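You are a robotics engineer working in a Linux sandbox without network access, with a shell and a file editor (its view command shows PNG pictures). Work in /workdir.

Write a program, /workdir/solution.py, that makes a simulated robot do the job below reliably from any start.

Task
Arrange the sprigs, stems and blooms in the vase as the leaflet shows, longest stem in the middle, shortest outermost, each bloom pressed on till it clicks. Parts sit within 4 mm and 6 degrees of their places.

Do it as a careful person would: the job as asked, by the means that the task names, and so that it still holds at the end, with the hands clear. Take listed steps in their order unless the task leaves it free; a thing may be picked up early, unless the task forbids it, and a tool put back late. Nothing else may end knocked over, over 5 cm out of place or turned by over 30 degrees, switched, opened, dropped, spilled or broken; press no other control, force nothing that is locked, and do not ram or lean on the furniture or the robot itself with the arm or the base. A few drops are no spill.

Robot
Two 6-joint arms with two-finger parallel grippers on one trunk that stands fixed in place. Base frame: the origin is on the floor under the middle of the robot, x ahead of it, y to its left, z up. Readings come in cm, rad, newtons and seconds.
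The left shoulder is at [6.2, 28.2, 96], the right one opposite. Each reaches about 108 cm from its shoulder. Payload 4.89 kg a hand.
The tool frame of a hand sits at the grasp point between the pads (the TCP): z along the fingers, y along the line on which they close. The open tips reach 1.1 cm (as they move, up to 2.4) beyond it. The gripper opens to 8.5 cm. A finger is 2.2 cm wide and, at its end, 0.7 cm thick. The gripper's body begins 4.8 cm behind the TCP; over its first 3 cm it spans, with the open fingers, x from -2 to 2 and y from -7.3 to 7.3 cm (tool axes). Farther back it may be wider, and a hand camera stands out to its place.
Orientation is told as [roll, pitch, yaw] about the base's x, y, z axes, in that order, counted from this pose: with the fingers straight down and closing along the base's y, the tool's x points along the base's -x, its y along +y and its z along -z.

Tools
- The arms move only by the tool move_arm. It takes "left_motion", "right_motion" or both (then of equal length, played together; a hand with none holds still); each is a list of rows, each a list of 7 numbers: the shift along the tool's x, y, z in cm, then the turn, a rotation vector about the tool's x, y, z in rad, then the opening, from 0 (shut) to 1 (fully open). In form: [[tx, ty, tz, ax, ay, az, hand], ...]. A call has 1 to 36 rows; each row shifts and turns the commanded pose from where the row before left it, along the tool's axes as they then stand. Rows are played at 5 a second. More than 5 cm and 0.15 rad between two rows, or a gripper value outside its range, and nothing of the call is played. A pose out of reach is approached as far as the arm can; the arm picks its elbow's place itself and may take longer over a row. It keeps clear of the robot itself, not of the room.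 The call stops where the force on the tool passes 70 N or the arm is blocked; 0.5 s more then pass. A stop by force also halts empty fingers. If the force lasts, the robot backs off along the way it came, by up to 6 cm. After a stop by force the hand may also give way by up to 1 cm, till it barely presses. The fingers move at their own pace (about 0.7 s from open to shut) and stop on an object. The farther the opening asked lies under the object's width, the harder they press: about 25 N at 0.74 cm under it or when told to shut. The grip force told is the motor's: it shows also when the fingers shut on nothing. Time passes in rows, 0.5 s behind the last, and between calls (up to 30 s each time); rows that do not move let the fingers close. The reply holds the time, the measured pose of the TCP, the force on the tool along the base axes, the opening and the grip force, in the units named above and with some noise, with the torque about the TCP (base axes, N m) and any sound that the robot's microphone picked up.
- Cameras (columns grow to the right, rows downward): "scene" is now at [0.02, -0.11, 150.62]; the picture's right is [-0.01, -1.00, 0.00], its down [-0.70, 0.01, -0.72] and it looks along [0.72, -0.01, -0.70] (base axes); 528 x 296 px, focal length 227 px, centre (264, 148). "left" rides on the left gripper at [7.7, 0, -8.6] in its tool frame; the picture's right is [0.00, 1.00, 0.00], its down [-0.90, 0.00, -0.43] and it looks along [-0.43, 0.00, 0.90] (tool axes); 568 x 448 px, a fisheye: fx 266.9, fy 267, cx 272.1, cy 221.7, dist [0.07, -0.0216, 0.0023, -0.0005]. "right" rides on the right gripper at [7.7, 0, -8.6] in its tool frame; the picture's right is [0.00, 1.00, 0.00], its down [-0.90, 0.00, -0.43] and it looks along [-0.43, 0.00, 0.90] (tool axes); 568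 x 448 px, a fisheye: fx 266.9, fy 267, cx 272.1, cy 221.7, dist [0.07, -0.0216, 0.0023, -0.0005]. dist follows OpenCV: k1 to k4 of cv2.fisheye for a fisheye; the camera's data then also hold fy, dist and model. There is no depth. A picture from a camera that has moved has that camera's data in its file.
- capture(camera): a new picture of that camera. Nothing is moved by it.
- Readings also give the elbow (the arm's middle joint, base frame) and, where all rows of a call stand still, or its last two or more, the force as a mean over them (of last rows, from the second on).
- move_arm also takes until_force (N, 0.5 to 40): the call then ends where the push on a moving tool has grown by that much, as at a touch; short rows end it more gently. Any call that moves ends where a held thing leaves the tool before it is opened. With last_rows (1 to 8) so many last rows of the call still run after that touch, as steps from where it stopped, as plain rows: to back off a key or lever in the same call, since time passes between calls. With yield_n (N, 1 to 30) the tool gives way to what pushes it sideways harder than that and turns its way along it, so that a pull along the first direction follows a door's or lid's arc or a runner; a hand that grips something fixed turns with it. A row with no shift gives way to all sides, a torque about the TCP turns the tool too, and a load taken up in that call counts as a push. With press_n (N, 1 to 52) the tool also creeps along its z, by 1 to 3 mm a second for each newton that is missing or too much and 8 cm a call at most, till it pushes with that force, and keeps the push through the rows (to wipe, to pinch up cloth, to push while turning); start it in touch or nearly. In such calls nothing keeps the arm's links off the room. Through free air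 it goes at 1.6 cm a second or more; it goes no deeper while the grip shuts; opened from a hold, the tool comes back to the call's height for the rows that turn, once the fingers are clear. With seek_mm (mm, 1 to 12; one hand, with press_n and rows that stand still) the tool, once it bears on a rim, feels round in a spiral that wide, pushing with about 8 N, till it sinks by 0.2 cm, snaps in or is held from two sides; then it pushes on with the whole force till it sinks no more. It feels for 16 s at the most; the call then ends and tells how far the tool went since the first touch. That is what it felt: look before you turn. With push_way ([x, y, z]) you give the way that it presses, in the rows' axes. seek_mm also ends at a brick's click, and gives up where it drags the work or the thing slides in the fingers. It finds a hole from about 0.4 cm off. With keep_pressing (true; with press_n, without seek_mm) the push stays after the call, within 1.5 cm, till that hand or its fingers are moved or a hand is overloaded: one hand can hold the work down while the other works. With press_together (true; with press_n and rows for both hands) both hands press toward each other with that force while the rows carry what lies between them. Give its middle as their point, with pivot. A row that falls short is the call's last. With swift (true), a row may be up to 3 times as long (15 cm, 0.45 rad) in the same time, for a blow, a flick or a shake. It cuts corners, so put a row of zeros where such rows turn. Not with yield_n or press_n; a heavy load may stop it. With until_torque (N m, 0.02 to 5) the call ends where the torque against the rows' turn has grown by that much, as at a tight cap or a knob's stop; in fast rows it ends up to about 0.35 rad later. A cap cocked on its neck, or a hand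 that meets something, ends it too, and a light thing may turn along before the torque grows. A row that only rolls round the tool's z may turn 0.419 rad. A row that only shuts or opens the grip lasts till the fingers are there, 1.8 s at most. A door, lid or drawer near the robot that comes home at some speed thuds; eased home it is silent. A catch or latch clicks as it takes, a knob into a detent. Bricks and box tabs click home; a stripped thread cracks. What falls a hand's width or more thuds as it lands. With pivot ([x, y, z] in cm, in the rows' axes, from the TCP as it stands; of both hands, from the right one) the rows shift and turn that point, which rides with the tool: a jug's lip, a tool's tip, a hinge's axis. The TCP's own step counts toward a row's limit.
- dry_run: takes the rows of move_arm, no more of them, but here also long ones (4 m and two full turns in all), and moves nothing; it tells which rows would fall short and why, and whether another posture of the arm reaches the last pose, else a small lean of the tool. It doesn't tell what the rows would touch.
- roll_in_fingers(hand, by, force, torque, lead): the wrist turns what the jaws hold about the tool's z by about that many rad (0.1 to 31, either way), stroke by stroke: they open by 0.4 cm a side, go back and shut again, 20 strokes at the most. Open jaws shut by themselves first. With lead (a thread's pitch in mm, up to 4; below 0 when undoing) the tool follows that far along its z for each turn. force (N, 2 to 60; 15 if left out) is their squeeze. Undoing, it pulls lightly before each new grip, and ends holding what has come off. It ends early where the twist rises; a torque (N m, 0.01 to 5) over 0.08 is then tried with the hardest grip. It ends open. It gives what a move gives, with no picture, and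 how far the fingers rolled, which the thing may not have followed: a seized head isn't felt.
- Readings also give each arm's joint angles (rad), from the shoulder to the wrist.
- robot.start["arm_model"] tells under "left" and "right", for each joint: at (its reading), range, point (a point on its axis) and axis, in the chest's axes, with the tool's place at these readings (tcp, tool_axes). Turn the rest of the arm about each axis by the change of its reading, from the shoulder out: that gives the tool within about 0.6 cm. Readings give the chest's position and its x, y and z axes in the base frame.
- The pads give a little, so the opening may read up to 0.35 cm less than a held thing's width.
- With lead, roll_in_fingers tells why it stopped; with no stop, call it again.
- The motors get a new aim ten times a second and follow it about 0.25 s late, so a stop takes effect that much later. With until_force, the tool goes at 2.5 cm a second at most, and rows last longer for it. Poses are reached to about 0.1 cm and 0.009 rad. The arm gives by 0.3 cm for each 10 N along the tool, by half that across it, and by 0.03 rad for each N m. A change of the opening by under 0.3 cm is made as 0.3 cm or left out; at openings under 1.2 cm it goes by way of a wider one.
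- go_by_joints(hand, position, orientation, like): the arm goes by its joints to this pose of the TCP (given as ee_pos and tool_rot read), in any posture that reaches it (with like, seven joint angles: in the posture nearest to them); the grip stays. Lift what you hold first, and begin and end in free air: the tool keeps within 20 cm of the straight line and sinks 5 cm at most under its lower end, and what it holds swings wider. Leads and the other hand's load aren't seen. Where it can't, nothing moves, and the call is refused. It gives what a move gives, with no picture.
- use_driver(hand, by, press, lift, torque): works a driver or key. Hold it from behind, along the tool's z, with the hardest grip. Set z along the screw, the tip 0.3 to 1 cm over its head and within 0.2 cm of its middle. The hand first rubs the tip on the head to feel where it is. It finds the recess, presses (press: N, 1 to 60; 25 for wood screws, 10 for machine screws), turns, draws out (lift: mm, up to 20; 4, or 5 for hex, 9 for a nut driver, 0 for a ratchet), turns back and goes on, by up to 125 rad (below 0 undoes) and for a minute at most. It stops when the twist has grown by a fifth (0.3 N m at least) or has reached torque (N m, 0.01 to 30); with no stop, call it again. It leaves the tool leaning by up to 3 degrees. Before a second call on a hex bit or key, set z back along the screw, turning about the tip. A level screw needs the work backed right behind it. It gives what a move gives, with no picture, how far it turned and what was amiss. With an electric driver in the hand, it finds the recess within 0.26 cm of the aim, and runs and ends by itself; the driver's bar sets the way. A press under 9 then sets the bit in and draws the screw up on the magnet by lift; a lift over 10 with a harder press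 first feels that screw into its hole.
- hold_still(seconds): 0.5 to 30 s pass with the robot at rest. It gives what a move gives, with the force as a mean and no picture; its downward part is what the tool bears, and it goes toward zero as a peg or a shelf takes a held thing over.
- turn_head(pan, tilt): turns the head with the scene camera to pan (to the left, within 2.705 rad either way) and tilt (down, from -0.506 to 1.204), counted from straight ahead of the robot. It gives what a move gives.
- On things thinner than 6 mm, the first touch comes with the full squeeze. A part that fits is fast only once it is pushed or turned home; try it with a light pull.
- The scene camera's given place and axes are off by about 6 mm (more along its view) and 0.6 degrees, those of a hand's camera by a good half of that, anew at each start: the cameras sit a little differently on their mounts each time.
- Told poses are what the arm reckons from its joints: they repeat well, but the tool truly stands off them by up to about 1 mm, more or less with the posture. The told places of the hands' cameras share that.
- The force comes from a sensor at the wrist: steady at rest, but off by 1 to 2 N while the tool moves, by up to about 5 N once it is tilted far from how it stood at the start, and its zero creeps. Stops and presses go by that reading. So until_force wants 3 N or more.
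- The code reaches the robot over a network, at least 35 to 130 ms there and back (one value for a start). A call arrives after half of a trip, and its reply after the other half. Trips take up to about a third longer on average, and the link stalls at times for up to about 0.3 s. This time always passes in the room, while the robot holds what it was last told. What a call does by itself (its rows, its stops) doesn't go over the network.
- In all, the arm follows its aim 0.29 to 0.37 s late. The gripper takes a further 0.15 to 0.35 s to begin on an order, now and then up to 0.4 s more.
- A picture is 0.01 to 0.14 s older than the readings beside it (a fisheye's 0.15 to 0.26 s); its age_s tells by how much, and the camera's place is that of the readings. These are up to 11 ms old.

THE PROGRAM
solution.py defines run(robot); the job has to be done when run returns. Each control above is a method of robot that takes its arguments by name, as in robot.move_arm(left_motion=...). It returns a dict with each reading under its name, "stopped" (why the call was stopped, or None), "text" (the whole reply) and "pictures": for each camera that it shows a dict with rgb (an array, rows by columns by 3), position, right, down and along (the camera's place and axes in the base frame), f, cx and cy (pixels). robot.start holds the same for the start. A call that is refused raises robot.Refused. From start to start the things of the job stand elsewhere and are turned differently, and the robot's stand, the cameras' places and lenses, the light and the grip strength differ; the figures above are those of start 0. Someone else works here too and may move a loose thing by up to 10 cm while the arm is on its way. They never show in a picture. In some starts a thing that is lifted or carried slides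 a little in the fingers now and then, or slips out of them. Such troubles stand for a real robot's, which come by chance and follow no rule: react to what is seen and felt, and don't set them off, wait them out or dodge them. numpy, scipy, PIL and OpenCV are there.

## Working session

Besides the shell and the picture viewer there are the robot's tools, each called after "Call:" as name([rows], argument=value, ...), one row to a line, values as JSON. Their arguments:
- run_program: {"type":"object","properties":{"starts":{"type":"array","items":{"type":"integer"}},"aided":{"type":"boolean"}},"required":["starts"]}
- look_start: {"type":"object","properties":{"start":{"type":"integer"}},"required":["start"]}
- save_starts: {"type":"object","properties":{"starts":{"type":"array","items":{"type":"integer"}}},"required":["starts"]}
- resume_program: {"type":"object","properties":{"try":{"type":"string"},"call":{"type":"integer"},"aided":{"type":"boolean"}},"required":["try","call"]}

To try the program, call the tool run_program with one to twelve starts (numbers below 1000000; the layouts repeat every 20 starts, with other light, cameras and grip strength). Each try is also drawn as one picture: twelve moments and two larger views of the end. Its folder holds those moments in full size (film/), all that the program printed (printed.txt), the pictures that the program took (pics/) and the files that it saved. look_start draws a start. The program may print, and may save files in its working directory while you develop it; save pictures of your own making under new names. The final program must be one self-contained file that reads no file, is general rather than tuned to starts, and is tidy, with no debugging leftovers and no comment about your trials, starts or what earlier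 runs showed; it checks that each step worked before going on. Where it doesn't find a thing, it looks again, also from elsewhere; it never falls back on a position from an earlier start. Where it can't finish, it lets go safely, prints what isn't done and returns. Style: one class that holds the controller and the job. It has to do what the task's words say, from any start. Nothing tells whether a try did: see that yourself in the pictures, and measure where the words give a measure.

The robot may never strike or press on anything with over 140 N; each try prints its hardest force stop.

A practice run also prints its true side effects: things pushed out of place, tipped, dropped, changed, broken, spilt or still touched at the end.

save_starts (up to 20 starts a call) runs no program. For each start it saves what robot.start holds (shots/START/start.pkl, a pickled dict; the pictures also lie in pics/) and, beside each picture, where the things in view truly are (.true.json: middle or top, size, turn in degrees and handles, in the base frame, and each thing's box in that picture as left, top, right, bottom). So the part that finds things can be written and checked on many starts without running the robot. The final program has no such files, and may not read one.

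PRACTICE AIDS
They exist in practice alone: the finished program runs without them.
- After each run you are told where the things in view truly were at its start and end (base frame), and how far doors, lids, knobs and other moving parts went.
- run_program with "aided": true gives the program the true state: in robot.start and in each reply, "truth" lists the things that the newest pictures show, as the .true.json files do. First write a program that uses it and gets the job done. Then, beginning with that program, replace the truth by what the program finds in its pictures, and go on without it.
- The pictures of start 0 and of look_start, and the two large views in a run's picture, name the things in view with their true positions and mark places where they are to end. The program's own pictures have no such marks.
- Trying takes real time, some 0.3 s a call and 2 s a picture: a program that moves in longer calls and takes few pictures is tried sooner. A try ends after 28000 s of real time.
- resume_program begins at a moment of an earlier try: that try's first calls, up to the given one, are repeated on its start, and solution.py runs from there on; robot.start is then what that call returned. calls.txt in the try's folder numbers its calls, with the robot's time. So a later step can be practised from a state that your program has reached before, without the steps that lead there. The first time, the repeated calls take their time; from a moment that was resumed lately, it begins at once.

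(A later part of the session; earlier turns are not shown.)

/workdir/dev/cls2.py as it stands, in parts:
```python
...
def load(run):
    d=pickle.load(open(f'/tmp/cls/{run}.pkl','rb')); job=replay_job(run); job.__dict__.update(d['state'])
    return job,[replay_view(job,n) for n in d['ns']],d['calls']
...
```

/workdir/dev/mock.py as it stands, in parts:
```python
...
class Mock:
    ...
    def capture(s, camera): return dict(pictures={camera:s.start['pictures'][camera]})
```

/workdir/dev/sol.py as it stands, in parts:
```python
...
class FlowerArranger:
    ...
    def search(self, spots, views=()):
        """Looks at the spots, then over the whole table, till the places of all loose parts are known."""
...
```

View /tmp/m104.png

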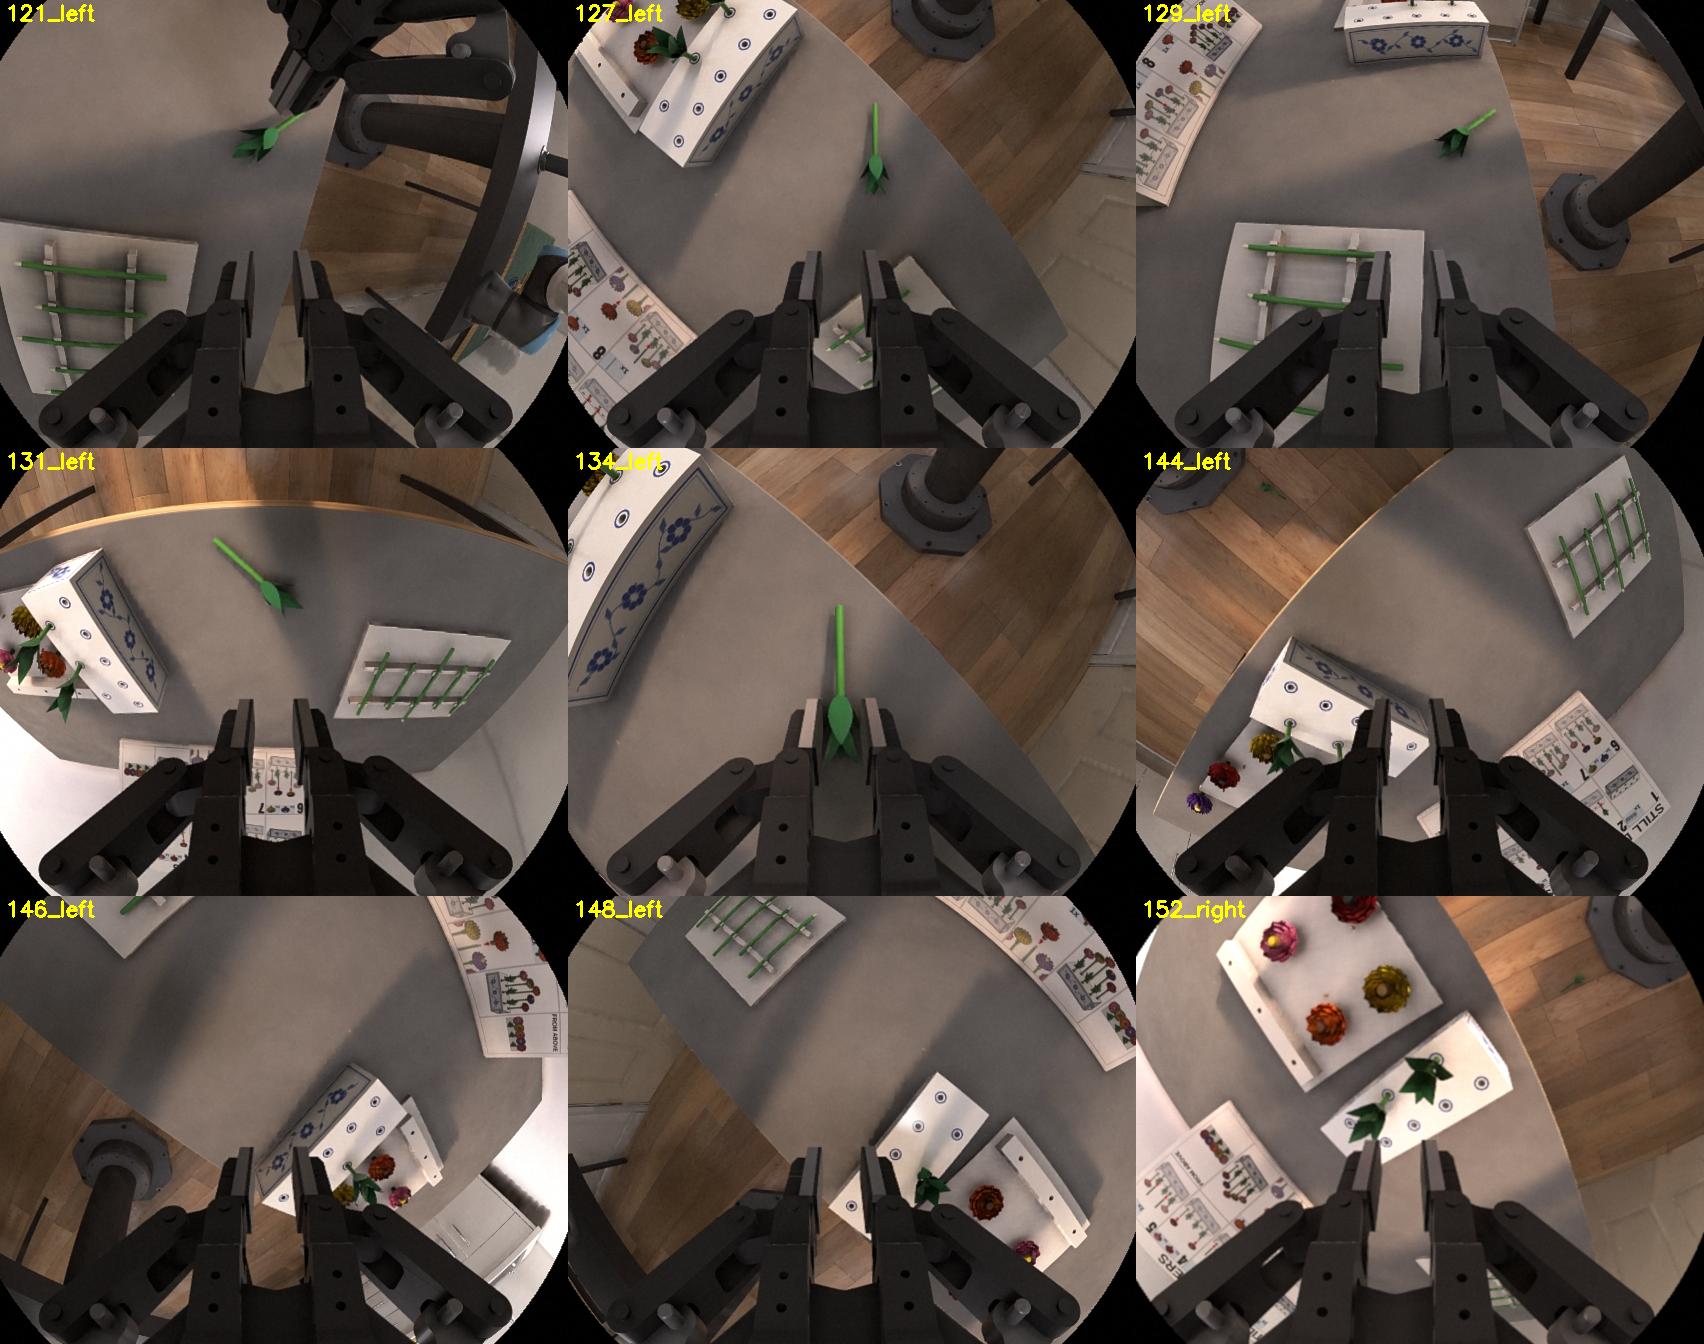

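```bash
cd /workdir && sed -n 146,216p solution.py; sed -n 290,535p solution.py; sed -n 1463,1510p solution.py; sed -n 1889,1910p solution.py
```

```text
    """The controller of both arms, their cameras, and the job."""

    def __init__(self, robot):
        self.robot = robot
        self.state = robot.start
        self.random = np.random.default_rng(0)
        self.opening = {hand: min(self.gap(hand) / FULL_GAP, 1.0) for hand in HANDS}
        self.held = dict.fromkeys(HANDS)
        self.lens = {hand: robot.start["pictures"][hand] for hand in HANDS}
        self.mount = {hand: np.linalg.inv(self.tool(hand)) @ self.told_frame(self.lens[hand]) for hand in HANDS}
        self.lens_fix = {hand: np.eye(4) for hand in HANDS}
        self.table = USUAL_TABLE
        self.unexplored = TALLEST
        self.leaflet = self.leaflet_box(pose(position=[90, 5, self.table]), 60)
        self.vase = None
        self.boards = {}
        self.strays = np.zeros((0, 4))
        self.clicked = False
        self.parts = [SimpleNamespace(kind=kind, name=name, hole=hole, length=LENGTHS.get(name, LENGTHS["bloom"]),
                                      frame=None, in_hand=None, last_seen=None, placed=False, clicked=False,
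                                      upright=False, last_push=None, misses=[], roughly=False, grips=None,
                                      put_costs=None)
                      for kind, name, hole in LEAFLET]

    # ---------------------------------------------------------------- the things' shapes

    @staticmethod
    def part_balls(part, frame):
        """Balls that cover a part."""
        if part.kind == "bloom":
            around = np.arange(10) * np.pi / 5
            balls = [(1.45 * np.cos(a), 1.45 * np.sin(a), 2.65, 1.02) for a in around]
            balls += [(0, 0, 0.4, 0.45), (0, 0, 1.1, 0.55), (0, 0, 2.5, 1.3)]
        elif part.kind == "sprig":
            balls = [(0, 0, height, 0.3) for height in np.arange(0.25, STALK, 0.5)]
            balls += [(0, 0, 7.2, 0.9), (0, 0, 8.6, 1.9), (0, 0, 9.8, 1.3)]
        else:
            balls = [(0, 0, height, 0.32) for height in np.linspace(0.25, part.length - 0.25, int(part.length / 0.6))]
        return carry_balls(frame, np.array(balls, float))

    def stem_of(self, bloom):
        return next(part for part in self.parts if part.kind == "stem" and part.hole == bloom.hole)

    def mouth_of(self, part):
        """A part's frame as it is about to go into its hole or onto its stem."""
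        height = self.stem_of(part).length - HOLE_DEPTH if part.kind == "bloom" else 0
        return self.vase @ pose(position=HOLES[part.hole] + height * UP)

    def place_of(self, part):
        return shifted(self.mouth_of(part), -(SOCKET if part.kind == "bloom" else HOLE_DEPTH) * UP)

    def over_table(self, points):
        """How far points lie inside the stretch of the table that the boards mark out."""
        blooms, stems = (self.boards[name][0][0][:3, 3] for name in ("blooms", "stems"))
        x, y = points[..., 0], points[..., 1]
        return np.min([x - blooms[0] + 11, y - blooms[1] + 13, stems[1] + 13 - y], axis=0)

    @staticmethod
    def leaflet_box(foot, half_width=21.0):
        """A box that covers the leaflet, which leans back from the middle of its foot along that pose's x."""
        half = np.array([9.0, half_width, 14.3])
        return foot @ pose(turn(0.35 * LEFT)) @ pose(position=half * [1, 0, 1]), half

    def boxes(self):
        """The leaflet, the boards with their rails, and the vase as boxes: poses and half sizes."""
        boxes = [self.leaflet] + [box for board in self.boards.values() for box in board]
        if self.vase is not None:
            boxes.append((shifted(self.vase, -VASE_HALF[2] * UP), VASE_HALF))
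        return boxes

    # ---------------------------------------------------------------- the arms' geometry
        return np.array(sorted(balls) + body + camera)

    def arm_balls(self, hand, joints, gap=None, load=True):
        """For rows of joint angles: all balls of the arm, the hand and, if asked, what it holds."""
        tools, links = self.forward(hand, joints)
        local = self.hand_balls(self.gap(hand) if gap is None else gap)
        if load and self.held[hand]:
            local = np.vstack([self.part_balls(self.held[hand], self.held[hand].in_hand), local])
        return np.concatenate([links, carry_balls(tools, local)], 1)

    # ---------------------------------------------------------------- clearances

    @staticmethod
    def between(balls, others):
        """The least distance between two sets of balls, for each row of sets."""
        if not others.shape[-2]:
            return np.full(len(balls), np.inf)
        balls, others = balls.astype(np.float32), others.astype(np.float32)
        others = np.broadcast_to(others, (len(balls),) + others.shape[-2:])
        least = []
        for first in range(0, len(balls), 64):
            a, b = balls[first:first + 64], others[first:first + 64]
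            origin = a[:, -1:, :3]
            gaps = distances(a[..., :3] - origin, b[..., :3] - origin) - a[..., 3, None] - b[:, None, :, 3]
            least.append(gaps.min((1, 2)))
        return np.concatenate(least) if least else np.zeros(0)

    @staticmethod
    def from_box(balls, frame, half):
        beyond = np.abs(carry(np.linalg.inv(frame), balls[..., :3])) - half
        return norm(np.maximum(beyond, 0)) + np.minimum(beyond.max(-1), 0) - balls[..., 3]

    def from_fixtures(self, balls):
        """The distance from the boxes, and from the table or the unexplored space over it."""
        gaps = balls[..., 2] - self.table - self.unexplored - balls[..., 3]
        for frame, half in self.boxes():
            gaps = np.minimum(gaps, self.from_box(balls, frame, half))
        return gaps.min(-1)

    def standing_balls(self, without=()):
        """The balls of all parts whose places are known and that no hand holds."""
        balls = [self.part_balls(part, part.frame) for part in self.parts
                 if part.frame is not None and not any(part is skipped for skipped in without)]
        return np.vstack(balls + [np.zeros((0, 4))])

    def links_apart(self, arm, other):
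        """The least distance between the links of either arm and all of the other one."""
        return np.minimum(self.between(arm[:, LINKS], other), self.between(arm, other[:, LINKS]))

    def from_things(self, balls, without=()):
        things = np.vstack([self.standing_balls(without), self.strays])
        return np.minimum(self.from_fixtures(balls), self.between(balls, things))

    def leeway(self, balls, without=()):
        """How far sets of balls lie from the parts, and from those boxes that rise over the balls' middles."""
        gaps = [self.between(balls, self.standing_balls(without))]
        for frame, half in self.boxes():
            beside = carry(np.linalg.inv(frame), balls[..., :3])[..., 2] < half[2]
            gaps.append(np.where(beside, self.from_box(balls, frame, half), np.inf).min(-1))
        return np.min(gaps, axis=0)

    def room(self, postures):
        """The clearance of both arms (rows of 2 x 6 angles) from the things and from each other.

        The hands also have to stay ahead of the trunk, and what they hold over the table.
        """
        arms, gaps = [], []
        for index, hand in enumerate(HANDS):
            still = not np.ptp(postures[:, index], axis=0).any()
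            arm = self.arm_balls(hand, postures[:1 if still else None, index])
            gap = np.minimum(self.from_things(arm), arm[:, LINKS.stop:, 0].min(1) - 20)
            if self.held[hand]:
                gap = np.minimum(gap, MARGIN + self.over_table(arm[:, LINKS.stop + 6]))
            arms.append(arm)
            gaps.append(gap)
        gaps.append(self.between(*sorted(arms, key=len, reverse=True)) - 0.5)
        return np.stack(np.broadcast_arrays(*gaps), 1)

    # ---------------------------------------------------------------- moving

    def tool(self, hand):
        rotation = Rotation.from_euler("xyz", self.state[hand + "_tool_rot"]).as_matrix()
        return pose(rotation * [-1, 1, -1], self.state[hand + "_ee_pos"])

    def joints(self, hand):
        return np.delete(self.state[hand + "_joint angles"], 2)

    def gap(self, hand):
        return self.state[hand + "_finger_gap"]

    def rows(self, hand, tools):
        """Rows that lead from the present pose through the given ones."""
        path = np.concatenate([[self.tool(hand)], tools])
        steps = np.linalg.inv(path[:-1]) @ path[1:]
        turns = Rotation.from_matrix(steps[:, :3, :3]).as_rotvec()
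        return np.c_[steps[:, :3, 3], turns, np.full(len(steps), self.opening[hand])].tolist()

    def play(self, motions, rest=0, **options):
        """Plays rows for one or both hands. Tells whether they ran without a stop."""
        motions = {hand: rows + [[0.0] * 6 + [self.opening[hand]]] * rest for hand, rows in motions.items()}
        for first in range(0, max(map(len, motions.values())), 36):
            try:
                self.state = self.robot.move_arm(
                    **{hand + "_motion": rows[first:first + 36] for hand, rows in motions.items()}, **options)
            except self.robot.Refused:
                return False
            heard = [line for line in self.state["text"].splitlines() if line.startswith("heard")]
            self.clicked |= any("snap" in line or "click" in line for line in heard)
            if self.state["stopped"]:
                return False
        return True

    def straight(self, hand, goal, step=ROW_SHIFT):
        """Evenly spaced poses on the straight way from the tool to a goal."""
        start = self.tool(hand)
        shift = goal[:3, 3] - start[:3, 3]
        twist = Rotation.from_matrix(goal[:3, :3] @ start[:3, :3].T).as_rotvec()
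        count = int(max(norm(shift) / step, norm(twist) / ROW_TURN)) + 1
        share = np.arange(1, count + 1)[:, None] / count
        return pose(turn(share * twist) @ start[:3, :3], start[:3, 3] + share * shift)

    def slide(self, hand, goal, step=ROW_SHIFT, rest=0, **options):
        return self.play({hand: self.rows(hand, self.straight(hand, goal, step))}, rest, **options)

    def settle(self, hand, goal, point=np.zeros(3)):
        """Brings a point of the tool exactly to where a near goal has it. Tells whether it got there.

        The arm leaves out very small steps, so each correction goes by way of a short rise.
        """
        free = self.slide(hand, goal, 0.7, rest=1)
        for corrections_left in range(5, -1, -1):
            off = carry(goal, point) - carry(self.tool(hand), point)
            if not free or not corrections_left or norm(off[:2]) < 0.045:
                break
            free = self.play({hand: self.rows(hand, shifted(self.tool(hand), 0.7 * off + [0.35 * UP, 0 * UP]))}, rest=1)
        return free and norm(off) < 0.3

    def set_gap(self, hand, gap):
        opening = float(np.clip(gap / FULL_GAP, 0, 1))
        if opening != self.opening[hand]:
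            self.opening[hand] = opening
            self.play({hand: []}, rest=1)

    def spaced(self, start, end, fineness=1):
        """Postures on the line between two, as far apart as a row may go."""
        share = np.linspace(0, 1, 25)
        line = start + share[:, None, None] * (end - start)
        cost = np.abs(np.diff(line, axis=0)).max((1, 2)) / 0.2
        for index, hand in enumerate(HANDS):
            tools = self.forward(hand, line[:, index])[0]
            cost = np.maximum(cost, norm(np.diff(tools[:, :3, 3], axis=0)) / ROW_SHIFT)
            cost = np.maximum(cost, turn_between(tools[:-1], tools[1:]) / ROW_TURN)
        total = np.r_[0, np.cumsum(cost + 1e-9)]
        marks = np.linspace(0, total[-1], int(total[-1] * fineness) + 2)[1:]
        return start + np.interp(marks, total, share)[:, None, None] * (end - start)

    def route(self, start, goal, effort):
        """Corner postures of a free way for both arms, or None. An arm that is at its goal stays there."""
        ends = np.array([start, goal])
        end_room = self.room(ends)
        moving = np.abs(goal - start).max(1) > 1e-6

        def free_part(a, b):
            line = self.spaced(a, b, 3)
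            away = np.abs(line[:, None] - ends).max(3)
            away = np.concatenate([away, away.max(2, keepdims=True)], 2)
            needed = np.minimum(MARGIN, (end_room - 0.15 + 4 * away).min(1))
            fine = np.all(self.room(line) >= needed, axis=1)
            return line if fine.all() else line[:fine.argmin()]

        def free(a, b):
            line = free_part(a, b)
            return len(line) > 0 and np.allclose(line[-1], b)

        if free(start, goal):
            return [goal]
        trees = [[[end]] + [[end, step] for step in self.retreats(end, moving) if free(end, step)] for end in ends]
        joined = sorted(((a, b) for a in trees[0] for b in trees[1]),
                        key=lambda pair: np.abs(np.diff(pair[0] + pair[1][::-1], axis=0)).max((1, 2)).sum())
        way = next((a + b[::-1] for a, b in joined if free(a[-1], b[-1])), None)
        for attempt in range(effort):
            if way:
                break
            mix = self.random.dirichlet([0.6, 0.6, 0.6], 2)
            aim = mix[:, :1] * start + mix[:, 1:2] * goal + mix[:, 2:] * PARKED + self.random.normal(0, 0.25, (2, 6))
            aim = np.where(moving[:, None], np.clip(aim, JOINT_LOW + 0.1, JOINT_HIGH - 0.1), start)
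            grown = {}
            for side in (attempt % 2, 1 - attempt % 2):
                branch = min(trees[side], key=lambda way: np.abs(way[-1] - aim).sum())
                line = free_part(branch[-1], aim)
                if len(line) < 2:
                    break
                grown[side] = branch + [line[-1]]
                trees[side].append(grown[side])
                if len(grown) == 2 and np.allclose(line[-1], aim):
                    way = grown[0] + grown[1][-2::-1]
                aim = line[-1]
        if not way:
            return None
        corners, at = [], 0
        while at < len(way) - 1:
            at = next(later for later in range(len(way) - 1, at, -1) if later == at + 1 or free(way[at], way[later]))
            corners.append(way[at])
        return corners

    def retreats(self, posture, moving):
        """Postures with the moving hands drawn back or raised."""
        options = []
        for back, rise in ((0, 7), (6, 0), (5, 9), (12, 3), (9, 17), (20, 10)):
            option = posture.copy()
            for index in np.flatnonzero(moving):
                tool = self.backed(self.forward(HANDS[index], posture[index])[0][0], back)
                tries = self.inverse(HANDS[index], shifted(tool, rise * UP - np.outer((0, 3, 6, 10), AHEAD)))
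                option[index] = next((joints for joints in tries if np.isfinite(joints[0])), option[index])
            if np.any(option != posture):
                options.append(option)
        return options

    def travel(self, goals, rest=1, effort=400):
        """Brings one or both hands to joint angles by a free way. Tells whether they got there."""
        start = np.array([self.joints(hand) for hand in HANDS])
        goal = np.array([goals.get(hand, start[index]) for index, hand in enumerate(HANDS)])
        corners = self.route(start, goal, effort) if np.isfinite(goal).all() else None
        if corners is None:
            return False
        legs = [self.spaced(a, b) for a, b in zip([start] + corners, corners)]
        line = np.concatenate([np.concatenate([leg, leg[-1:]]) for leg in legs])[:-1]
        tools = {hand: self.forward(hand, line[:, index])[0] for index, hand in enumerate(HANDS) if hand in goals}
        if not self.play({hand: self.rows(hand, way) for hand, way in tools.items()}, rest):
            return False
        return all(norm(self.tool(hand)[:3, 3] - way[-1, :3, 3]) < 1 for hand, way in tools.items())

    def park(self, hand):
        """Takes a hand out of the way."""
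        return np.abs(self.joints(hand) - PARKED).max() < 0.45 or self.travel({hand: PARKED})

    def bring(self, hand, joints):
        """Brings one hand to joint angles with the other one out of the way."""
        self.park(OTHER[hand])
        return self.travel({hand: joints}, rest=2)

    def bring_to(self, hand, tool):
        return self.bring(hand, self.inverse(hand, tool)[0])

    # ---------------------------------------------------------------- cameras

        return tools, self.stage_costs(hand, part, stages) + 1.5 * crossing

    def meetings(self, part, giving, takings):
        """The taker's poses in the giver's frame for each of its grips, and how far the hands keep apart."""
        relative = self.around(giving, takings, 12)
        closed, opened = self.hand_balls(self.width(part)), self.hand_balls(self.width(part) + JAW_PLAY)
        flat = relative.reshape(-1, 4, 4)
        room = np.full(len(flat), np.inf)
        for taker, back, giver in ((opened, 0, opened), (opened, 2.5, closed), (opened, APPROACH, closed),
                                   (closed, 0, opened - [0, 0, 2.5, 0]), (closed, 0, opened - [0, 0, APPROACH, 0])):
            live = room > 0.3
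            room[live] = np.minimum(room[live], self.between(carry_balls(self.backed(flat[live], back), taker), giver))
        return relative, room.reshape(relative.shape[:2])

    def takings(self, part, giving, grips, put_costs):
        """The best poses, in the giver's frame, for a hand that takes a part over to put it, and their costs."""
        best = cheapest(put_costs, 60)
        relative, room = self.meetings(part, giving, grips[best])
        costs = np.where(room > 0.3, put_costs[best, None] + 2 * np.maximum(1 - room, 0), np.inf).ravel()
        best = cheapest(costs, 40)
        return relative.reshape(-1, 4, 4)[best], costs[best]

    def meeting_place(self, giver, part, relative, costs):
        """A posture for the giver, low over the table, in which the other hand reaches one of the relative poses."""
        count = 9000
        places = self.random.uniform([62, -20, self.table + 12], [92, 32, self.table + 32], (count, 3))
        tools = pose(Rotation.random(count, random_state=self.random).as_matrix(), places)
        middles = on_axis(tools @ part.in_hand, part.length / 2)
        giving = self.inverse(giver, tools)
        leaving = self.inverse(giver, self.backed(tools, APPROACH))
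        usable = np.isfinite(giving[:, 0] + leaving[:, 0]) & (self.over_table(middles) > 2)
        tools, giving, middles = tools[usable], giving[usable], middles[usable]
        takers = tools[:, None] @ relative
        taking, waiting = (self.inverse(OTHER[giver], poses).reshape(len(tools), -1, 6)
                           for poses in (takers, self.backed(takers, APPROACH)))
        shadows = np.c_[middles[:, :2], np.tile([self.table + 1, 0], (len(middles), 1))]
        over_vase = self.from_box(shadows, *self.boxes()[-1]) < 7
        place_costs = self.strain(giving) + 0.2 * np.abs(giving - self.joints(giver)).max(1)
        place_costs += 0.03 * (middles[:, 2] - self.table) + 0.7 * over_vase
        total = costs + self.strain(taking) + place_costs[:, None]
        total[~(np.abs(taking - waiting).max(-1) < 1)] = np.inf
        for index in cheapest(total, 1500):
            row, column = np.unravel_index(index, total.shape)
            arms = self.arm_balls(giver, giving[row]), self.arm_balls(OTHER[giver], waiting[row, column], FULL_GAP / 3)
            if all(self.from_things(arm)[0] > 2 * MARGIN for arm in arms) and self.links_apart(*arms)[0] > 2 * MARGIN:
                return giving[row]
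        return None

            self.perfect(part)

    def deliver(self, hand):
        """Brings a held part to its place, by way of the other hand if need be."""
        avoided, failed_hand_overs = [], 0
        for _ in range(9):
            if not self.holds(hand) or failed_hand_overs == 4:
                break
            if not self.hover(hand, self.mouth_of(self.held[hand]), avoided):
                if self.holds(hand) and self.hand_over(hand):
                    hand, avoided = OTHER[hand], []
                else:
                    failed_hand_overs += 1
                continue
            hovering = self.tool(hand)
            if not (self.aim(hand) or self.aim_apart(hand, avoided)):
                avoided.append(hovering)
            elif self.enter(hand):
                return self.finish(hand)
        if self.holds(hand):
            self.lay_down(hand)
```

```bash
cd /workdir && sed -n 1368,1463p solution.py; sed -n 1725,1737p solution.py; cat dev/t4.py | head -60; cat dev/build.sh dev/final.py; cat dev/mock.py | head -150
```

```text
    # ---------------------------------------------------------------- planning grips

    @staticmethod
    def width(part):
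        return 4.82 if part.kind == "bloom" else 2.6 if part.roughly and part.kind == "sprig" else 2 * ROD_RADIUS

    def grips(self, part):
        """Ways to hold a part, as its poses in the tool's frame, how awkward each is and how insecure.

        A part that is only to be moved aside is held roughly: a bloom across any width, a sprig by its leaves,
        and a stem between the corners of the finger tips.
        """
        slants, twist = np.radians(np.arange(-120, 121, 15)), np.zeros(1)
        if part.kind == "bloom":
            twists = np.radians(np.arange(-80, 81, 20)) if part.roughly else twist
            height, slant, depth, twist = combinations([2.7], np.radians(np.arange(-165, 181, 15)), (0.6, 1.1), twists)
            cost = np.where(np.abs(slant) < 1.7, 0.8 * np.abs(slant) + 0.3 * (1.1 - depth), np.inf)
            cost = 2 * np.abs(np.sin(slant) * np.sin(twist)) + depth if part.roughly else cost
        elif part.roughly and part.kind == "stem":
            leans = np.radians(np.arange(-60, 61, 7.5))
            height, lean, side = combinations(np.linspace(3, part.length - 3, 5), leans, (-1, 1))
            slant, depth = side * np.pi / 2 + lean, 2.35 + (1.1 * np.abs(np.sin(lean)) - ROD_RADIUS) / np.cos(lean)
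            cost = np.abs(lean) + 0.2 * np.abs(height - part.length / 2)
        elif part.roughly:
            height, slant, depth = combinations((8.6, 9.1, 9.6), slants, (1.2, 1.7, 2.1, 2.5))
            cost = np.abs(np.cos(slant)) + 0.5 * depth + 0.5 * np.abs(height - 9.1)
        elif part.kind == "sprig":
            height, slant, depth = combinations((1.3, 2.2, 3.2, 4.0, 4.6, 5.2), slants, (1.2, 1.8, 2.1))
            cost = 0 * depth
        else:
            middle = part.length / 2
            heights = 2.0, middle - 2, middle + 2, part.length - 2.6, part.length - 1.8
            height, slant, depth = combinations(heights, slants, (1.3, 1.8, 2.15))
            cost = 0.5 * np.abs(slant)
        axes = turn(np.outer(twist, UP)) @ turn(np.outer(slant, LEFT)) * [-1, 1, -1]
        grips = pose(axes, depth[:, None] * UP - height[:, None] * axes[:, :, 2])
        balls = self.part_balls(part, grips)
        hand = self.hand_balls(self.width(part) + JAW_PLAY * part.roughly)
        free = self.between(balls, hand) > -0.12
        insecure = np.interp(depth, (1.3, 1.8, 2.1), (0, 0.4, 3)) * (not part.roughly)
        if part.kind == "sprig" and not part.roughly:
            insecure += 5 * np.maximum(0.3 - self.between(balls[:, -3:], hand), 0)
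        return grips[free], cost[free], insecure[free]

    @staticmethod
    def around(frame, grips, count=24):
        """The tool's poses on a part, for each grip and each turn about the part's axis."""
        turns = pose(turn(np.outer(np.arange(count) * 2 * np.pi / count, UP)))
        return frame @ turns @ np.linalg.inv(grips)[:, None]

    def stage_costs(self, hand, part, stages):
        """What it costs to pass through stages (tool poses, finger gap, least clearance, clearance wished)."""
        shape = stages[0][0].shape[:-2]
        joints = [self.inverse(hand, tools) for tools, *_ in stages]
        steady = np.abs(np.array(joints) - joints[0]).max((0, 2)) < 1.0
        cost = np.where(steady, self.strain(joints[0]), np.inf)
        for (_, gap, least, wished), angles in zip(stages, joints):
            live = np.isfinite(cost)
            if live.any():
                balls = self.arm_balls(hand, angles[live], gap, load=False)
                room = self.from_things(balls, [part])
                far = np.minimum(self.from_things(balls[:, LINKS], [part]), self.from_things(balls[:, BODY], [part]))
                tight = 2 * np.maximum(wished - room, 0) + 8 * np.maximum(0.12 - room, 0)
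                stretch = np.maximum(0.55 - angles[live, 2], 0)
                cost[live] += np.where((room > least) & (far > 0.8), tight + stretch, np.inf)
        return cost.reshape(shape)

    def best_hand(self, part, stages, extra):
        """The least cost of such stages with an extra cost for each pose, the hand, and the index of the pose."""
        tools, options = stages[0][0], []
        for hand in HANDS:
            far = np.nan_to_num(np.abs(self.inverse(hand, tools) - self.joints(hand)).max(1)).reshape(tools.shape[:-2])
            costs = self.stage_costs(hand, part, stages) + extra + 0.2 * far
            options.append((costs.min(), hand, np.unravel_index(costs.argmin(), costs.shape)))
        return min(options)

    @staticmethod
    def backed(tools, by):
        return shifted(tools, -by * tools[..., :3, 2])

    def pick_costs(self, hand, part, grips):
        tools = self.around(part.frame, grips, 48)
        closed, opened = self.width(part), self.width(part) + JAW_PLAY
        return tools, self.stage_costs(hand, part, [
            (tools, closed, -0.12, 0.3), (tools, opened, -0.18, 0.5), (self.backed(tools, 2.5), opened, 0.1, 0.6),
            (self.backed(tools, APPROACH), opened, 0.6, 1.0), (shifted(tools, 2 * UP), closed, 0.0, 0.3),
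            (shifted(tools, LIFT * UP), closed, 0.3, 0.5)])

    def put_costs(self, hand, part, grips, mouth, count=24):
        """The tool's poses that bring a part to its mouth, and their costs."""
        tools = self.around(mouth, grips, count)
        closed, opened = self.width(part), self.width(part) + JAW_PLAY / 2
        stages = [(shifted(tools, rise * UP), closed, 0.15, 0.7) for rise in np.linspace(-STROKES[part.kind], HOVER, 4)]
        stages += [(self.backed(stages[0][0], back), opened, 0.1, 0.7) for back in (0, 2.5, APPROACH)]
        crossing = np.maximum(tools[..., 1, 2] * (1 if hand == "left" else -1), 0)
        return tools, self.stage_costs(hand, part, stages) + 1.5 * crossing
    # ---------------------------------------------------------------- putting

    def hover(self, hand, mouth, avoided=()):
        """Brings a held part over a mouth, with the tool turned away from the avoided poses if it can."""
        part = self.held[hand]
        tools, costs = (array[0] for array in self.put_costs(hand, part, part.in_hand[None], mouth, 48))
        joints = self.inverse(hand, shifted(tools, HOVER * UP))
        costs += 0.1 * np.nan_to_num(np.abs(joints - self.joints(hand)).max(1))
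        for tool in avoided:
            costs += 3 * (turn_between(tools, tool) < 0.7)
        return bool(np.isfinite(costs.min())) and self.bring(hand, joints[costs.argmin()])

    def foot_points(self, hand):

def restore(tap, name):
    job = tap.job = FlowerArranger.__new__(FlowerArranger)
    job.__dict__.update(_pk.load(open(name, 'rb'))); job.robot, job.state = tap, tap.start
    for h in HANDS: job.opening[h] = 0.0 if job.state[h + '_grip_force'] > 10 else job.gap(h) / FULL_GAP
    return job
def run(robot):
    t0 = _tm.time(); tap = Tap(robot); job = restore(tap, '/workdir/runs/026_start61/job207.pkl')
    part = job.parts[4]; part.frame = None; part.last_seen = np.array([92., 28, 74.3])
    board = job.boards['stems'][0][0]
    def note(*a):
        job.state = tap.hold_still(seconds=.5)
        for t in job.state.get('truth') or []:
            if 'stem' in t['name'] and t['centre'][2] < 76.2 or 'cradle' in t['name'] or 'board' in t['name']:
                log('X', *a, t['name'], t['centre'], t['yaw'], t['tilt'], carry(np.linalg.inv(board), np.array(t['centre'], float)))
    shove = job.shove
    def shove2(rod): note('before'); shove(rod); note('after')
    job.shove = shove2
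    rounds = []
    def deliver(hand):
        """lays the stem against the board's edge again"""
        log('PICKED', job.gap(hand))
        rounds.append(1)
        if len(rounds) > 2: part.placed = True; return
        sign = (1, -1)[len(rounds) - 1]
        frame = line_frame(carry(board, np.array([-sign * part.length / 2, -14.6, 0.2])), sign * board[:3, 0])
        tools = job.around(frame, part.in_hand[None], 48)[0]
        costs = job.stage_costs(hand, part, [(shifted(tools, rise * UP), 1.9, 0.0, 0.4) for rise in (0, LIFT)])
        tool = tools[costs.argmin()]; log('X lay', costs.min())
        job.bring_to(hand, shifted(tool, LIFT * UP)); job.slide(hand, shifted(tool, -UP), 0.5, until_force=4)
        job.release(hand); job.withdraw(hand); note('laid')
        job.set_gap(hand, 8.5)
        axes = np.c_[board[:3, 1], board[:3, 0], -UP]
        tool = pose(axes, carry(board, np.array([0, -17.7, 0]))); tool[2, 3] = job.table + job.tip_reach(8.5) + 0.15
        job.bring_to(hand, shifted(tool, 6 * UP)); job.slide(hand, shifted(tool, -.5 * UP), .3, until_force=3.3)
        job.slide(hand, shifted(job.tool(hand), .1 * UP + 4.1 * board[:3, 1]), .15, until_force=3.3)
        job.slide(hand, shifted(job.tool(hand), -1 * board[:3, 1]), .3); job.withdraw(hand); note('pushed')
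    job.deliver = deliver
    job.do_step(part)
    print('real', round(_tm.time() - t0), 'sim', job.state['time'], len(rounds))
#!/bin/bash
# build.sh [extra files]: src + extras -> solution.py ; src alone -> dev/sol.py
cd /workdir; cat src/*.py > dev/sol.py; cat src/*.py "$@" > solution.py; python3 -m py_compile solution.py
import glob,re,ast
s=''.join(open(f).read() for f in sorted(glob.glob('/workdir/src/*.py')))
s=''.join(l for l in s.splitlines(True) if not re.match(r'\s*(for part in parts: )?log\(',l))
assert not re.search(r'(?<![\w.])log\(',s)
s=re.sub(r'\n+def run\(robot\):','\n\n\ndef run(robot):',s)
s=re.sub(r'\n{3,}(    )',r'\n\n\1',s)
s=re.sub(r'([^\n])\n(    # -{20})',r'\1\n\n\2',s)
ast.parse(s); open('/workdir/solution.py','w').write(s.rstrip()+'\n'); print(s.count('\n'),'lines; longest',max(map(len,s.split('\n'))))
# kinematic stand-in for the robot: no physics, no pictures
import pickle, numpy as np, json, sys
from scipy.spatial.transform import Rotation
def truth_of(s):
    T={}
    for c in ['scene','left','right']:
        for t in json.load(open(f'/workdir/shots/{s%20}/pics/000_{c}.true.json'))['things']: T[(t['name'],tuple(t['centre']))]=t
    return list(T.values())
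class Mock:
    Refused=RuntimeError
    def __init__(s, n, cls):
        s.start=pickle.load(open(f'/workdir/shots/{n%20}/start.pkl','rb')); s.start['truth']=truth_of(n); s.cls=cls
        s.state={k:v for k,v in s.start.items() if k not in('pictures','truth')}; s.rows=0
    def move_arm(s, **kw):
        st=dict(s.state); n=0
        for h in ('left','right'):
            if h+'_motion' not in kw: continue
            R=Rotation.from_euler('xyz',st[h+'_tool_rot']).as_matrix()*[-1,1,-1]; p=np.array(st[h+'_ee_pos'],float)
            rows=kw[h+'_motion']; assert 1<=len(rows)<=36; n=len(rows)
            for r in rows:
                assert np.linalg.norm(r[:3])<=5 and np.linalg.norm(r[3:6])<=.15,r
                p=p+R@r[:3]; R=R@Rotation.from_rotvec(r[3:6]).as_matrix()
            T=np.eye(4);T[:3,:3]=R;T[:3,3]=p
            q=s.cls.inverse(h,T)[0]
            if not np.isfinite(q[0]): print('MOCK: unreachable',h,p); q=np.delete(st[h+'_joint angles'],2)
            st[h+'_ee_pos']=p.tolist(); st[h+'_tool_rot']=Rotation.from_matrix(R*[-1,1,-1]).as_euler('xyz').tolist()
            st[h+'_joint angles']=np.insert(q,2,0).tolist(); st[h+'_finger_gap']=max(rows[-1][6]*8.5,0.5)
        st['time']=round(st['time']+n/5+.6,1); st['stopped']=None; st['text']=''; s.state=st
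        return st
    def capture(s, camera): return dict(pictures={camera:s.start['pictures'][camera]})
```

```bash
cd /workdir && cat > solution.py <<'EOF'
def run(robot):
    print(robot.start["text"])
    for k in range(3):
        r = robot.capture(camera="scene")
        print(r.get("time"), [(t["name"], t["centre"], t["tilt"]) for t in r.get("truth") or [] if "sprig" in t["name"] or "board" in t["name"]])
    r = robot.capture(camera="left")
    print([(t["name"], t["centre"], t["tilt"]) for t in r.get("truth") or [] if "sprig" in t["name"] or "board" in t["name"]])
EOF
```

```text
(no output)
```

Call:
resume_program(try="035_start104", call=113, aided=true)

```text
start 104: the program ran to its end; ended at 258 s after 4 calls; force stops 0; side effects: sl sprig0 on the floor; picture: runs/036_start104/film.png
truly, at the start (base frame, cm): blue and white vase middle [79.0, 0.3, 77.2], turned 7.0 degrees; short flower stem middle [88.7, 38.5, 76.4], turned -92.0 degrees; medium flower stem middle [89.3, 52.0, 76.4], turned -92.0 degrees; long flower stem middle [88.9, 43.0, 76.4], turned -92.0 degrees; medium flower stem middle [88.5, 34.0, 76.4], turned -92.0 degrees; short flower stem middle [89.1, 47.5, 76.4], turned -92.0 degrees; leaf sprig middle [94.2, 0.1, 75.2], turned 80.0 degrees; leaf sprig middle [90.1, -18.6, 80.4], turned -155.0 degrees; leaf sprig middle [90.5, -26.4, 80.3], turned -130.0 degrees; pink bloom middle [82.0, -22.5, 76.8], turned 180.0 degrees; yellow bloom middle [75.0, -10.5, 76.8], turned 180.0 degrees; orange bloom middle [82.8, -11.4, 76.8], turned -106.0 degrees; purple bloom middle [72.3, -31.9, 75.9], turned -112.0 degrees; red bloom middle [72.7, -19.8, 76.8], turned 69.0 degrees
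truly, at the end (base frame, cm): blue and white vase middle [79.0, 0.3, 77.2], turned 7.0 degrees; short flower stem middle [88.7, 38.5, 76.4], turned -92.0 degrees; medium flower stem middle [89.3, 52.0, 76.4], turned -92.0 degrees; long flower stem middle [88.9, 43.0, 76.4], turned -92.0 degrees; medium flower stem middle [88.5, 34.0, 76.4], turned -92.0 degrees; short flower stem middle [89.1, 47.5, 76.4], turned -92.0 degrees; leaf sprig middle [37.4, 9.6, 0.9], turned 86.0 degrees; leaf sprig middle [73.6, -2.5, 81.9], turned -140.0 degrees; leaf sprig middle [79.5, -1.4, 81.9], turned -114.0 degrees; pink bloom middle [81.7, -22.5, 76.8], turned 180.0 degrees; yellow bloom middle [74.8, -10.5, 76.8], turned 180.0 degrees; orange bloom middle [82.6, -11.4, 76.8], turned -106.0 degrees; purple bloom middle [72.3, -31.9, 75.9], turned -112.0 degrees; red bloom middle [72.4, -19.8, 76.8], turned 69.0 degrees; bloom board middle [82.2, -18.5, 75.5], turned -90.0 degrees; stem board middle [88.9, 43.0, 75.2], turned -92.0 degrees
time: 257.0
left_ee_pos: [77.61, 11.67, 84.81]
left_tool_rot: [-0.578, 0.188, -0.113]
left_wrist_force: [0.4, 0.5, 0.3]
left_moment: [-0.04, 0.06, 0.0]
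left_finger_gap: 0.0
left_grip_force: 20.8
left_joint angles: [0.054, 0.867, 0.0, 1.138, 1.78, 1.004, -0.068]
left_elbow: [38.4, 39.51, 123.5]
right_ee_pos: [56.55, -33.62, 113.45]
right_tool_rot: [-0.021, -0.197, 0.005]
right_wrist_force: [0.1, -0.4, 0.5]
right_moment: [0.04, 0.03, 0.01]
right_finger_gap: 1.88
right_grip_force: 0.0
right_joint angles: [-0.099, -0.098, 0.0, 1.747, 1.847, 1.571, -0.103]
right_elbow: [1.88, -40.89, 138.31]
left joints allow a turn about the tool's z of: [2.967, -3.142]
chest position: [-0.0, -0.01, 96.01]
chest axes: [[1.0, -0.0001, 0.0001], [0.0001, 1.0, 0.0001], [-0.0001, -0.0001, 1.0]]
head pan, tilt: [0.056, 0.728]
heard: thud
stopped in row 7 (left hand): the held thing left the tool; the commanded pose is now the measured one
None [('leaf sprig', [54.8, 10.1, 9.2], 134), ('leaf sprig', [73.6, -2.5, 81.9], 0), ('leaf sprig', [79.5, -1.4, 81.9], 3), ('bloom board', [82.2, -18.5, 75.5], 0), ('stem board', [88.9, 43.0, 75.2], 0)]
None [('leaf sprig', [44.4, 9.8, 11.9], 16), ('leaf sprig', [73.6, -2.5, 81.9], 0), ('leaf sprig', [79.5, -1.4, 81.9], 3), ('bloom board', [82.2, -18.5, 75.5], 0), ('stem board', [88.9, 43.0, 75.2], 0)]
None [('leaf sprig', [38.2, 10.1, 3.3], 93), ('leaf sprig', [73.6, -2.5, 81.9], 0), ('leaf sprig', [79.5, -1.4, 81.9], 3), ('bloom board', [82.2, -18.5, 75.5], 0), ('stem board', [88.9, 43.0, 75.2], 0)]
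[('leaf sprig', [37.4, 9.9, 1.4], 82), ('leaf sprig', [73.6, -2.5, 81.9], 0), ('leaf sprig', [79.5, -1.4, 81.9], 3), ('bloom board', [82.2, -18.5, 75.5], 0), ('stem board', [88.9, 43.0, 75.2], 0)]
```

```bash
cd /workdir && cp /tmp/final_035.py solution.py && md5sum solution.py
```

```text
3913e6c01220451803d512739f94e33e  solution.py
```

```bash
cd /workdir && grep -c "left the tool" runs/0{24,25,26,31}_*/log.txt | grep -v ":0" | tr '\n' ' '; echo; f=runs/031_start88/log.txt; grep -n -m2 -B3 -A3 "left the tool" $f | cut -c1-330; grep -n "log(" src/70_plan.py src/80_job.py src/60_track.py src/55_parts.py | cut -c1-170
```

```text
runs/024_start21/log.txt:1 runs/024_start23/log.txt:2 runs/024_start24/log.txt:3 runs/024_start27/log.txt:1 runs/024_start28/log.txt:2 runs/024_start30/log.txt:1 runs/024_start33/log.txt:2 runs/024_start34/log.txt:3 runs/024_start35/log.txt:1 runs/025_start40/log.txt:1 runs/025_start52/log.txt:1 runs/025_start54/log.txt:1 runs/026_start61/log.txt:1 runs/026_start62/log.txt:1 runs/031_start83/log.txt:1 runs/031_start84/log.txt:2 runs/031_start88/log.txt:1 runs/031_start93/log.txt:3 runs/031_start94/log.txt:1 runs/031_start97/log.txt:1 
662-454 move t 1115.2 {'left_motion': 1} | l [71.34, -28.72, 77.71] [0.0, -0.26, -0.789] F[-0.9, -0.3, 3.3] gap 4.67 27.1  
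663-455 move t 1116.8 {'left_motion': 5} | l [71.4, -28.7, 82.71] [0.0, -0.258, -0.789] F[-0.2, -0.5, -0.1] gap 4.67 26.8  
664-HOVER left 0.21795110284164618
665:456 move t 1119.6 {'left_motion': 13} | l [82.69, 7.15, 97.38] [0.0, -0.263, -0.34] F[-1.0, 0.5, -0.5] gap 0.0 15.6 stopped in row 10 (left hand): the held thing left the tool; the commanded pose is now the measured one ['heard: thud']
666-   LOST orange 0.0
667-457 move t 1121.1 {'left_motion': 1} | l [82.67, 7.11, 97.4] [0.002, -0.262, -0.34] F[-0.6, 0.0, -0.2] gap 5.51 0.0  
668-458 move t 1122.6 {'left_motion': 1} | l [82.66, 7.11, 97.4] [0.002, -0.262, -0.34] F[-0.3, 0.0, -0.4] gap 1.92 0.1  
src/80_job.py:12:            log('   LOST', part.name, self.gap(hand))
src/80_job.py:62:            log('PLAN', part.name, part.frame[:3, 3], part.frame[:3, 2], cost, hand, tool[:3, 3], tool[:3, 2])
src/80_job.py:90:        log('   hand-over', self.frame_held(giver)[:3, 2:].T.ravel(), None if frame is None else frame[:3, 2:].T.ravel())
src/80_job.py:140:        log('LAY', np.isfinite(costs.min(1)).sum(), [(round(o[0], 1), o[1][:2, 3]) for o in options])
src/80_job.py:175:        log('SHOVE', hand, cost, 'top', from_top[best], 'aside', asides[:, best[0]], leans[best], ways[best], room[best])
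src/80_job.py:210:        log('HOVER', hand, costs.min())
src/80_job.py:225:        log('AIM', len(views), 'expected', expected[:3, 2:].T.ravel(), 'seen', None if frame is None else frame[:3, 2:].T.ravel())
src/80_job.py:238:        log('   stem', None if frame is None else (frame[:3, 2], on_axis(frame, stem.length) - on_axis(self.place_of(stem), stem.length), on_axis(frame,
src/80_job.py:263:        log('APART')
src/80_job.py:310:            log('   ENTER', offset, free, round(depth, 2))
src/80_job.py:347:        log('PUSH', hand, cost, slants[best[0]], frame[:3, 2:].T.ravel())
src/80_job.py:367:        log('   FINISH', part.name, self.clicked, share)
src/80_job.py:429:        log('NUDGE', hand, cost, 'awry', angle(ways, -unit(lean))[best], ways[best], tools[best][:3, 2], foot, off)
src/80_job.py:443:        log('TIP', hand, cost, tool[:3, 2])
src/80_job.py:464:            log('LEAN', bloom.name, lean, tr(self, bloom.name), self.place_of(bloom)[:2, 3])
src/80_job.py:495:            for part in parts: log('   INSPECT', part.name, self.agreement(views, part, self.place_of(part), LEAN))
src/60_track.py:41:        log('   pin', name, np.array(marks))
src/60_track.py:60:            log('   moved', part.name, part.frame[:3, 3], self.agreement(views, part, part.frame))
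src/60_track.py:81:            log('   found', name, rough[:3, 3], rough[:3, 2], None if frame is None else (frame[:3, 3], frame[:3, 2], self.agreement(views, part, frame
src/55_parts.py:80:            log('rod', line[0], line[-1], len(line) * .3, name, len(rods))
src/55_parts.py:108:        log('   ', frame is rough, marks[[0, -1]], leaves)
```

```bash
cd /workdir && cat > /tmp/sl.py <<'EOF'
import glob,re,numpy as np,pickle,sys
sys.path.insert(0,'/workdir/dev'); import mock
np.set_printoptions(precision=1,suppress=True,linewidth=200)
def arr(s): return np.array(s.replace(',',' ').split(),float)
meet=[]
for f in sorted(glob.glob('/workdir/runs/02[456]_*/log.txt')+glob.glob('/workdir/runs/031_*/log.txt')):
    s=int(f.split('start')[1].split('/')[0]); L=open(f).read().splitlines()
    jobs=sorted(glob.glob(f[:-7]+'job*.pkl'))
    if not jobs: continue
    J=pickle.load(open(jobs[-1],'rb'))
    if 'blooms' not in J['boards']: continue
    bx=J['boards']['blooms'][0][0][0,3]; edge=bx-17.5
    prev=None; what=''
    for i,l in enumerate(L):
        if l.startswith('   hand-over'):
            a=arr(re.search(r'\[([^\]]*)\]',l)[1]); meet.append((a[1]+5*a[0]-edge,a[5]+5*a[4]-74,a[3]+5*a[2]))
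        if l.startswith(('HOVER','PLAN','   hand-over','AIM','LAY')): what=l.split()[0]+(' inf' if ' inf' in l[:20] else '')
        m=re.search(r'\| [lr] \[([^\]]*)\]',l)
        if 'left the tool' in l:
            p=arr(m[1]); name=next((x.split()[1] for x in L[i:i+6] if 'LOST' in x),'?')
            g=next((x for x in L[i:] if x.startswith('PLAN '+name)),None)
            q=None
            if g:
                a=re.findall(r'\[([^\]]*)\]',g); q=arr(a[0])+(2 if name in('pink','red','yellow','purple','orange') else 6)*arr(a[1])
            print(s,name,what,'edge',round(edge),'from',prev,'to',p,'landed',q,'from edge',None if q is None else round(q[0]-edge))
        if m: prev=arr(m[1])
meet=np.array(meet); print(len(meet),'meeting: from edge',np.percentile(meet[:,0],[0,10,25,50,75,90,100]),'height',np.percentile(meet[:,1],[0,10,25,50,75,90,100]))
EOF
python3 /tmp/sl.py
```

```text
21 ? AIM edge 70 from [83.1  7.4 83.4] to [80.5  6.4 84.7] landed None from edge None
23 ? AIM edge 65 from [85.4  8.2 83.3] to [81.1  6.3 85.7] landed None from edge None
23 orange HOVER edge 65 from [ 81.8 -14.2  83.6] to [84.2 -3.  93.4] landed [78.7 -3.1 75.7] from edge 14
24 short PLAN edge 65 from [86.9 38.7 77.7] to [86.8 38.7 82.7] landed [89.3 38.7 76.4] from edge 24
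24 medium PLAN edge 65 from [87.  34.1 77.8] to [87.  34.2 82.8] landed [87.9 33.5 76.5] from edge 23
24 ? AIM edge 65 from [74.8  3.5 97.7] to [74.9  3.5 96.8] landed None from edge None
27 ? AIM edge 61 from [82.8  3.8 83.5] to [80.3  2.3 85.2] landed None from edge None
28 ? AIM edge 66 from [74.9  9.3 83.3] to [72.7  8.1 84.7] landed None from edge None
28 ? AIM edge 66 from [88.  10.1 83.7] to [88.  12.4 85.1] landed None from edge None
30 ? AIM edge 59 from [65.5 11.7 83.1] to [65.   8.8 83.9] landed None from edge None
33 medium PLAN edge 60 from [77.5 45.  77.6] to [77.6 44.9 82.6] landed [78.3 44.9 76.4] from edge 18
33 medium PLAN edge 60 from [76.6 27.  77.7] to [76.6 27.  82.7] landed [77.8 27.6 76.3] from edge 18
34 ? AIM edge 66 from [76.2 14.  83.3] to [73.9 12.7 84.7] landed None from edge None
34 sprig hand-over edge 66 from [76.5 31.3 95.6] to [76.7 31.3 95.6] landed [85.   1.7 74.9] from edge 19
34 ? AIM edge 66 from [70.9 11.2 83.2] to [68.8 10.  84.3] landed None from edge None
35 ? AIM edge 70 from [86.4 12.3 83.5] to [84.  12.7 84.9] landed None from edge None
40 sprig HOVER edge 60 from [ 90.2 -12.2  81.5] to [ 85.7 -12.5  85.4] landed [ 92.1 -16.9  75.3] from edge 32
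52 medium PLAN edge 60 from [80.1 30.  77.7] to [80.1 30.  82.8] landed [82.6 47.8 76.4] from edge 22
54 ? HOVER inf edge 66 from [76.7 -2.7 97. ] to [ 70.3  17.5 108.5] landed None from edge None
61 short HOVER inf edge 70 from [94.4 37.9 82.8] to [94.1 16.5 89. ] landed [93.3 28.5 74.5] from edge 23
62 short PLAN edge 64 from [84.3 36.5 77.7] to [84.3 36.6 82.7] landed [86.4 36.1 76.4] from edge 22
83 medium PLAN edge 65 from [89.1 28.  77.7] to [89.2 28.  82.7] landed [90.2 27.9 76.4] from edge 25
84 medium HOVER edge 65 from [87.6 52.  82.7] to [84.6 51.8 97.2] landed [86.3 51.  76.4] from edge 21
84 long HOVER edge 65 from [87.2 42.9 82.5] to [87.3 43.  85.3] landed [85.6 42.4 76.8] from edge 21
88 orange HOVER edge 65 from [ 71.4 -28.7  82.7] to [82.7  7.2 97.4] landed [100.8   1.7  75.8] from edge 36
93 short PLAN edge 60 from [77.2 40.4 77.8] to [77.2 40.4 82.8] landed [79.1 31.3 76.5] from edge 19
93 medium PLAN edge 60 from [77.4 44.9 77.9] to [77.4 44.9 82.8] landed [77.4 27.  76.5] from edge 17
93 medium HOVER inf edge 60 from [77.7 44.8 82.8] to [ 79.9  45.3 101.3] landed [84.2 49.5 74.9] from edge 24
94 ? hand-over edge 66 from [77.8 34.2 87. ] to [77.9 34.4 86.9] landed None from edge None
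97 short PLAN edge 70 from [92.7 35.3 77.7] to [92.7 35.4 82.7] landed [95.  35.6 76.6] from edge 25
237 meeting: from edge [-70.6 -68.  -64.9 -62.5 -60.2 -58.1 -54.5] height [-92.9 -66.6 -54.8 -40.6 -11.4  58.4 194.5]
```

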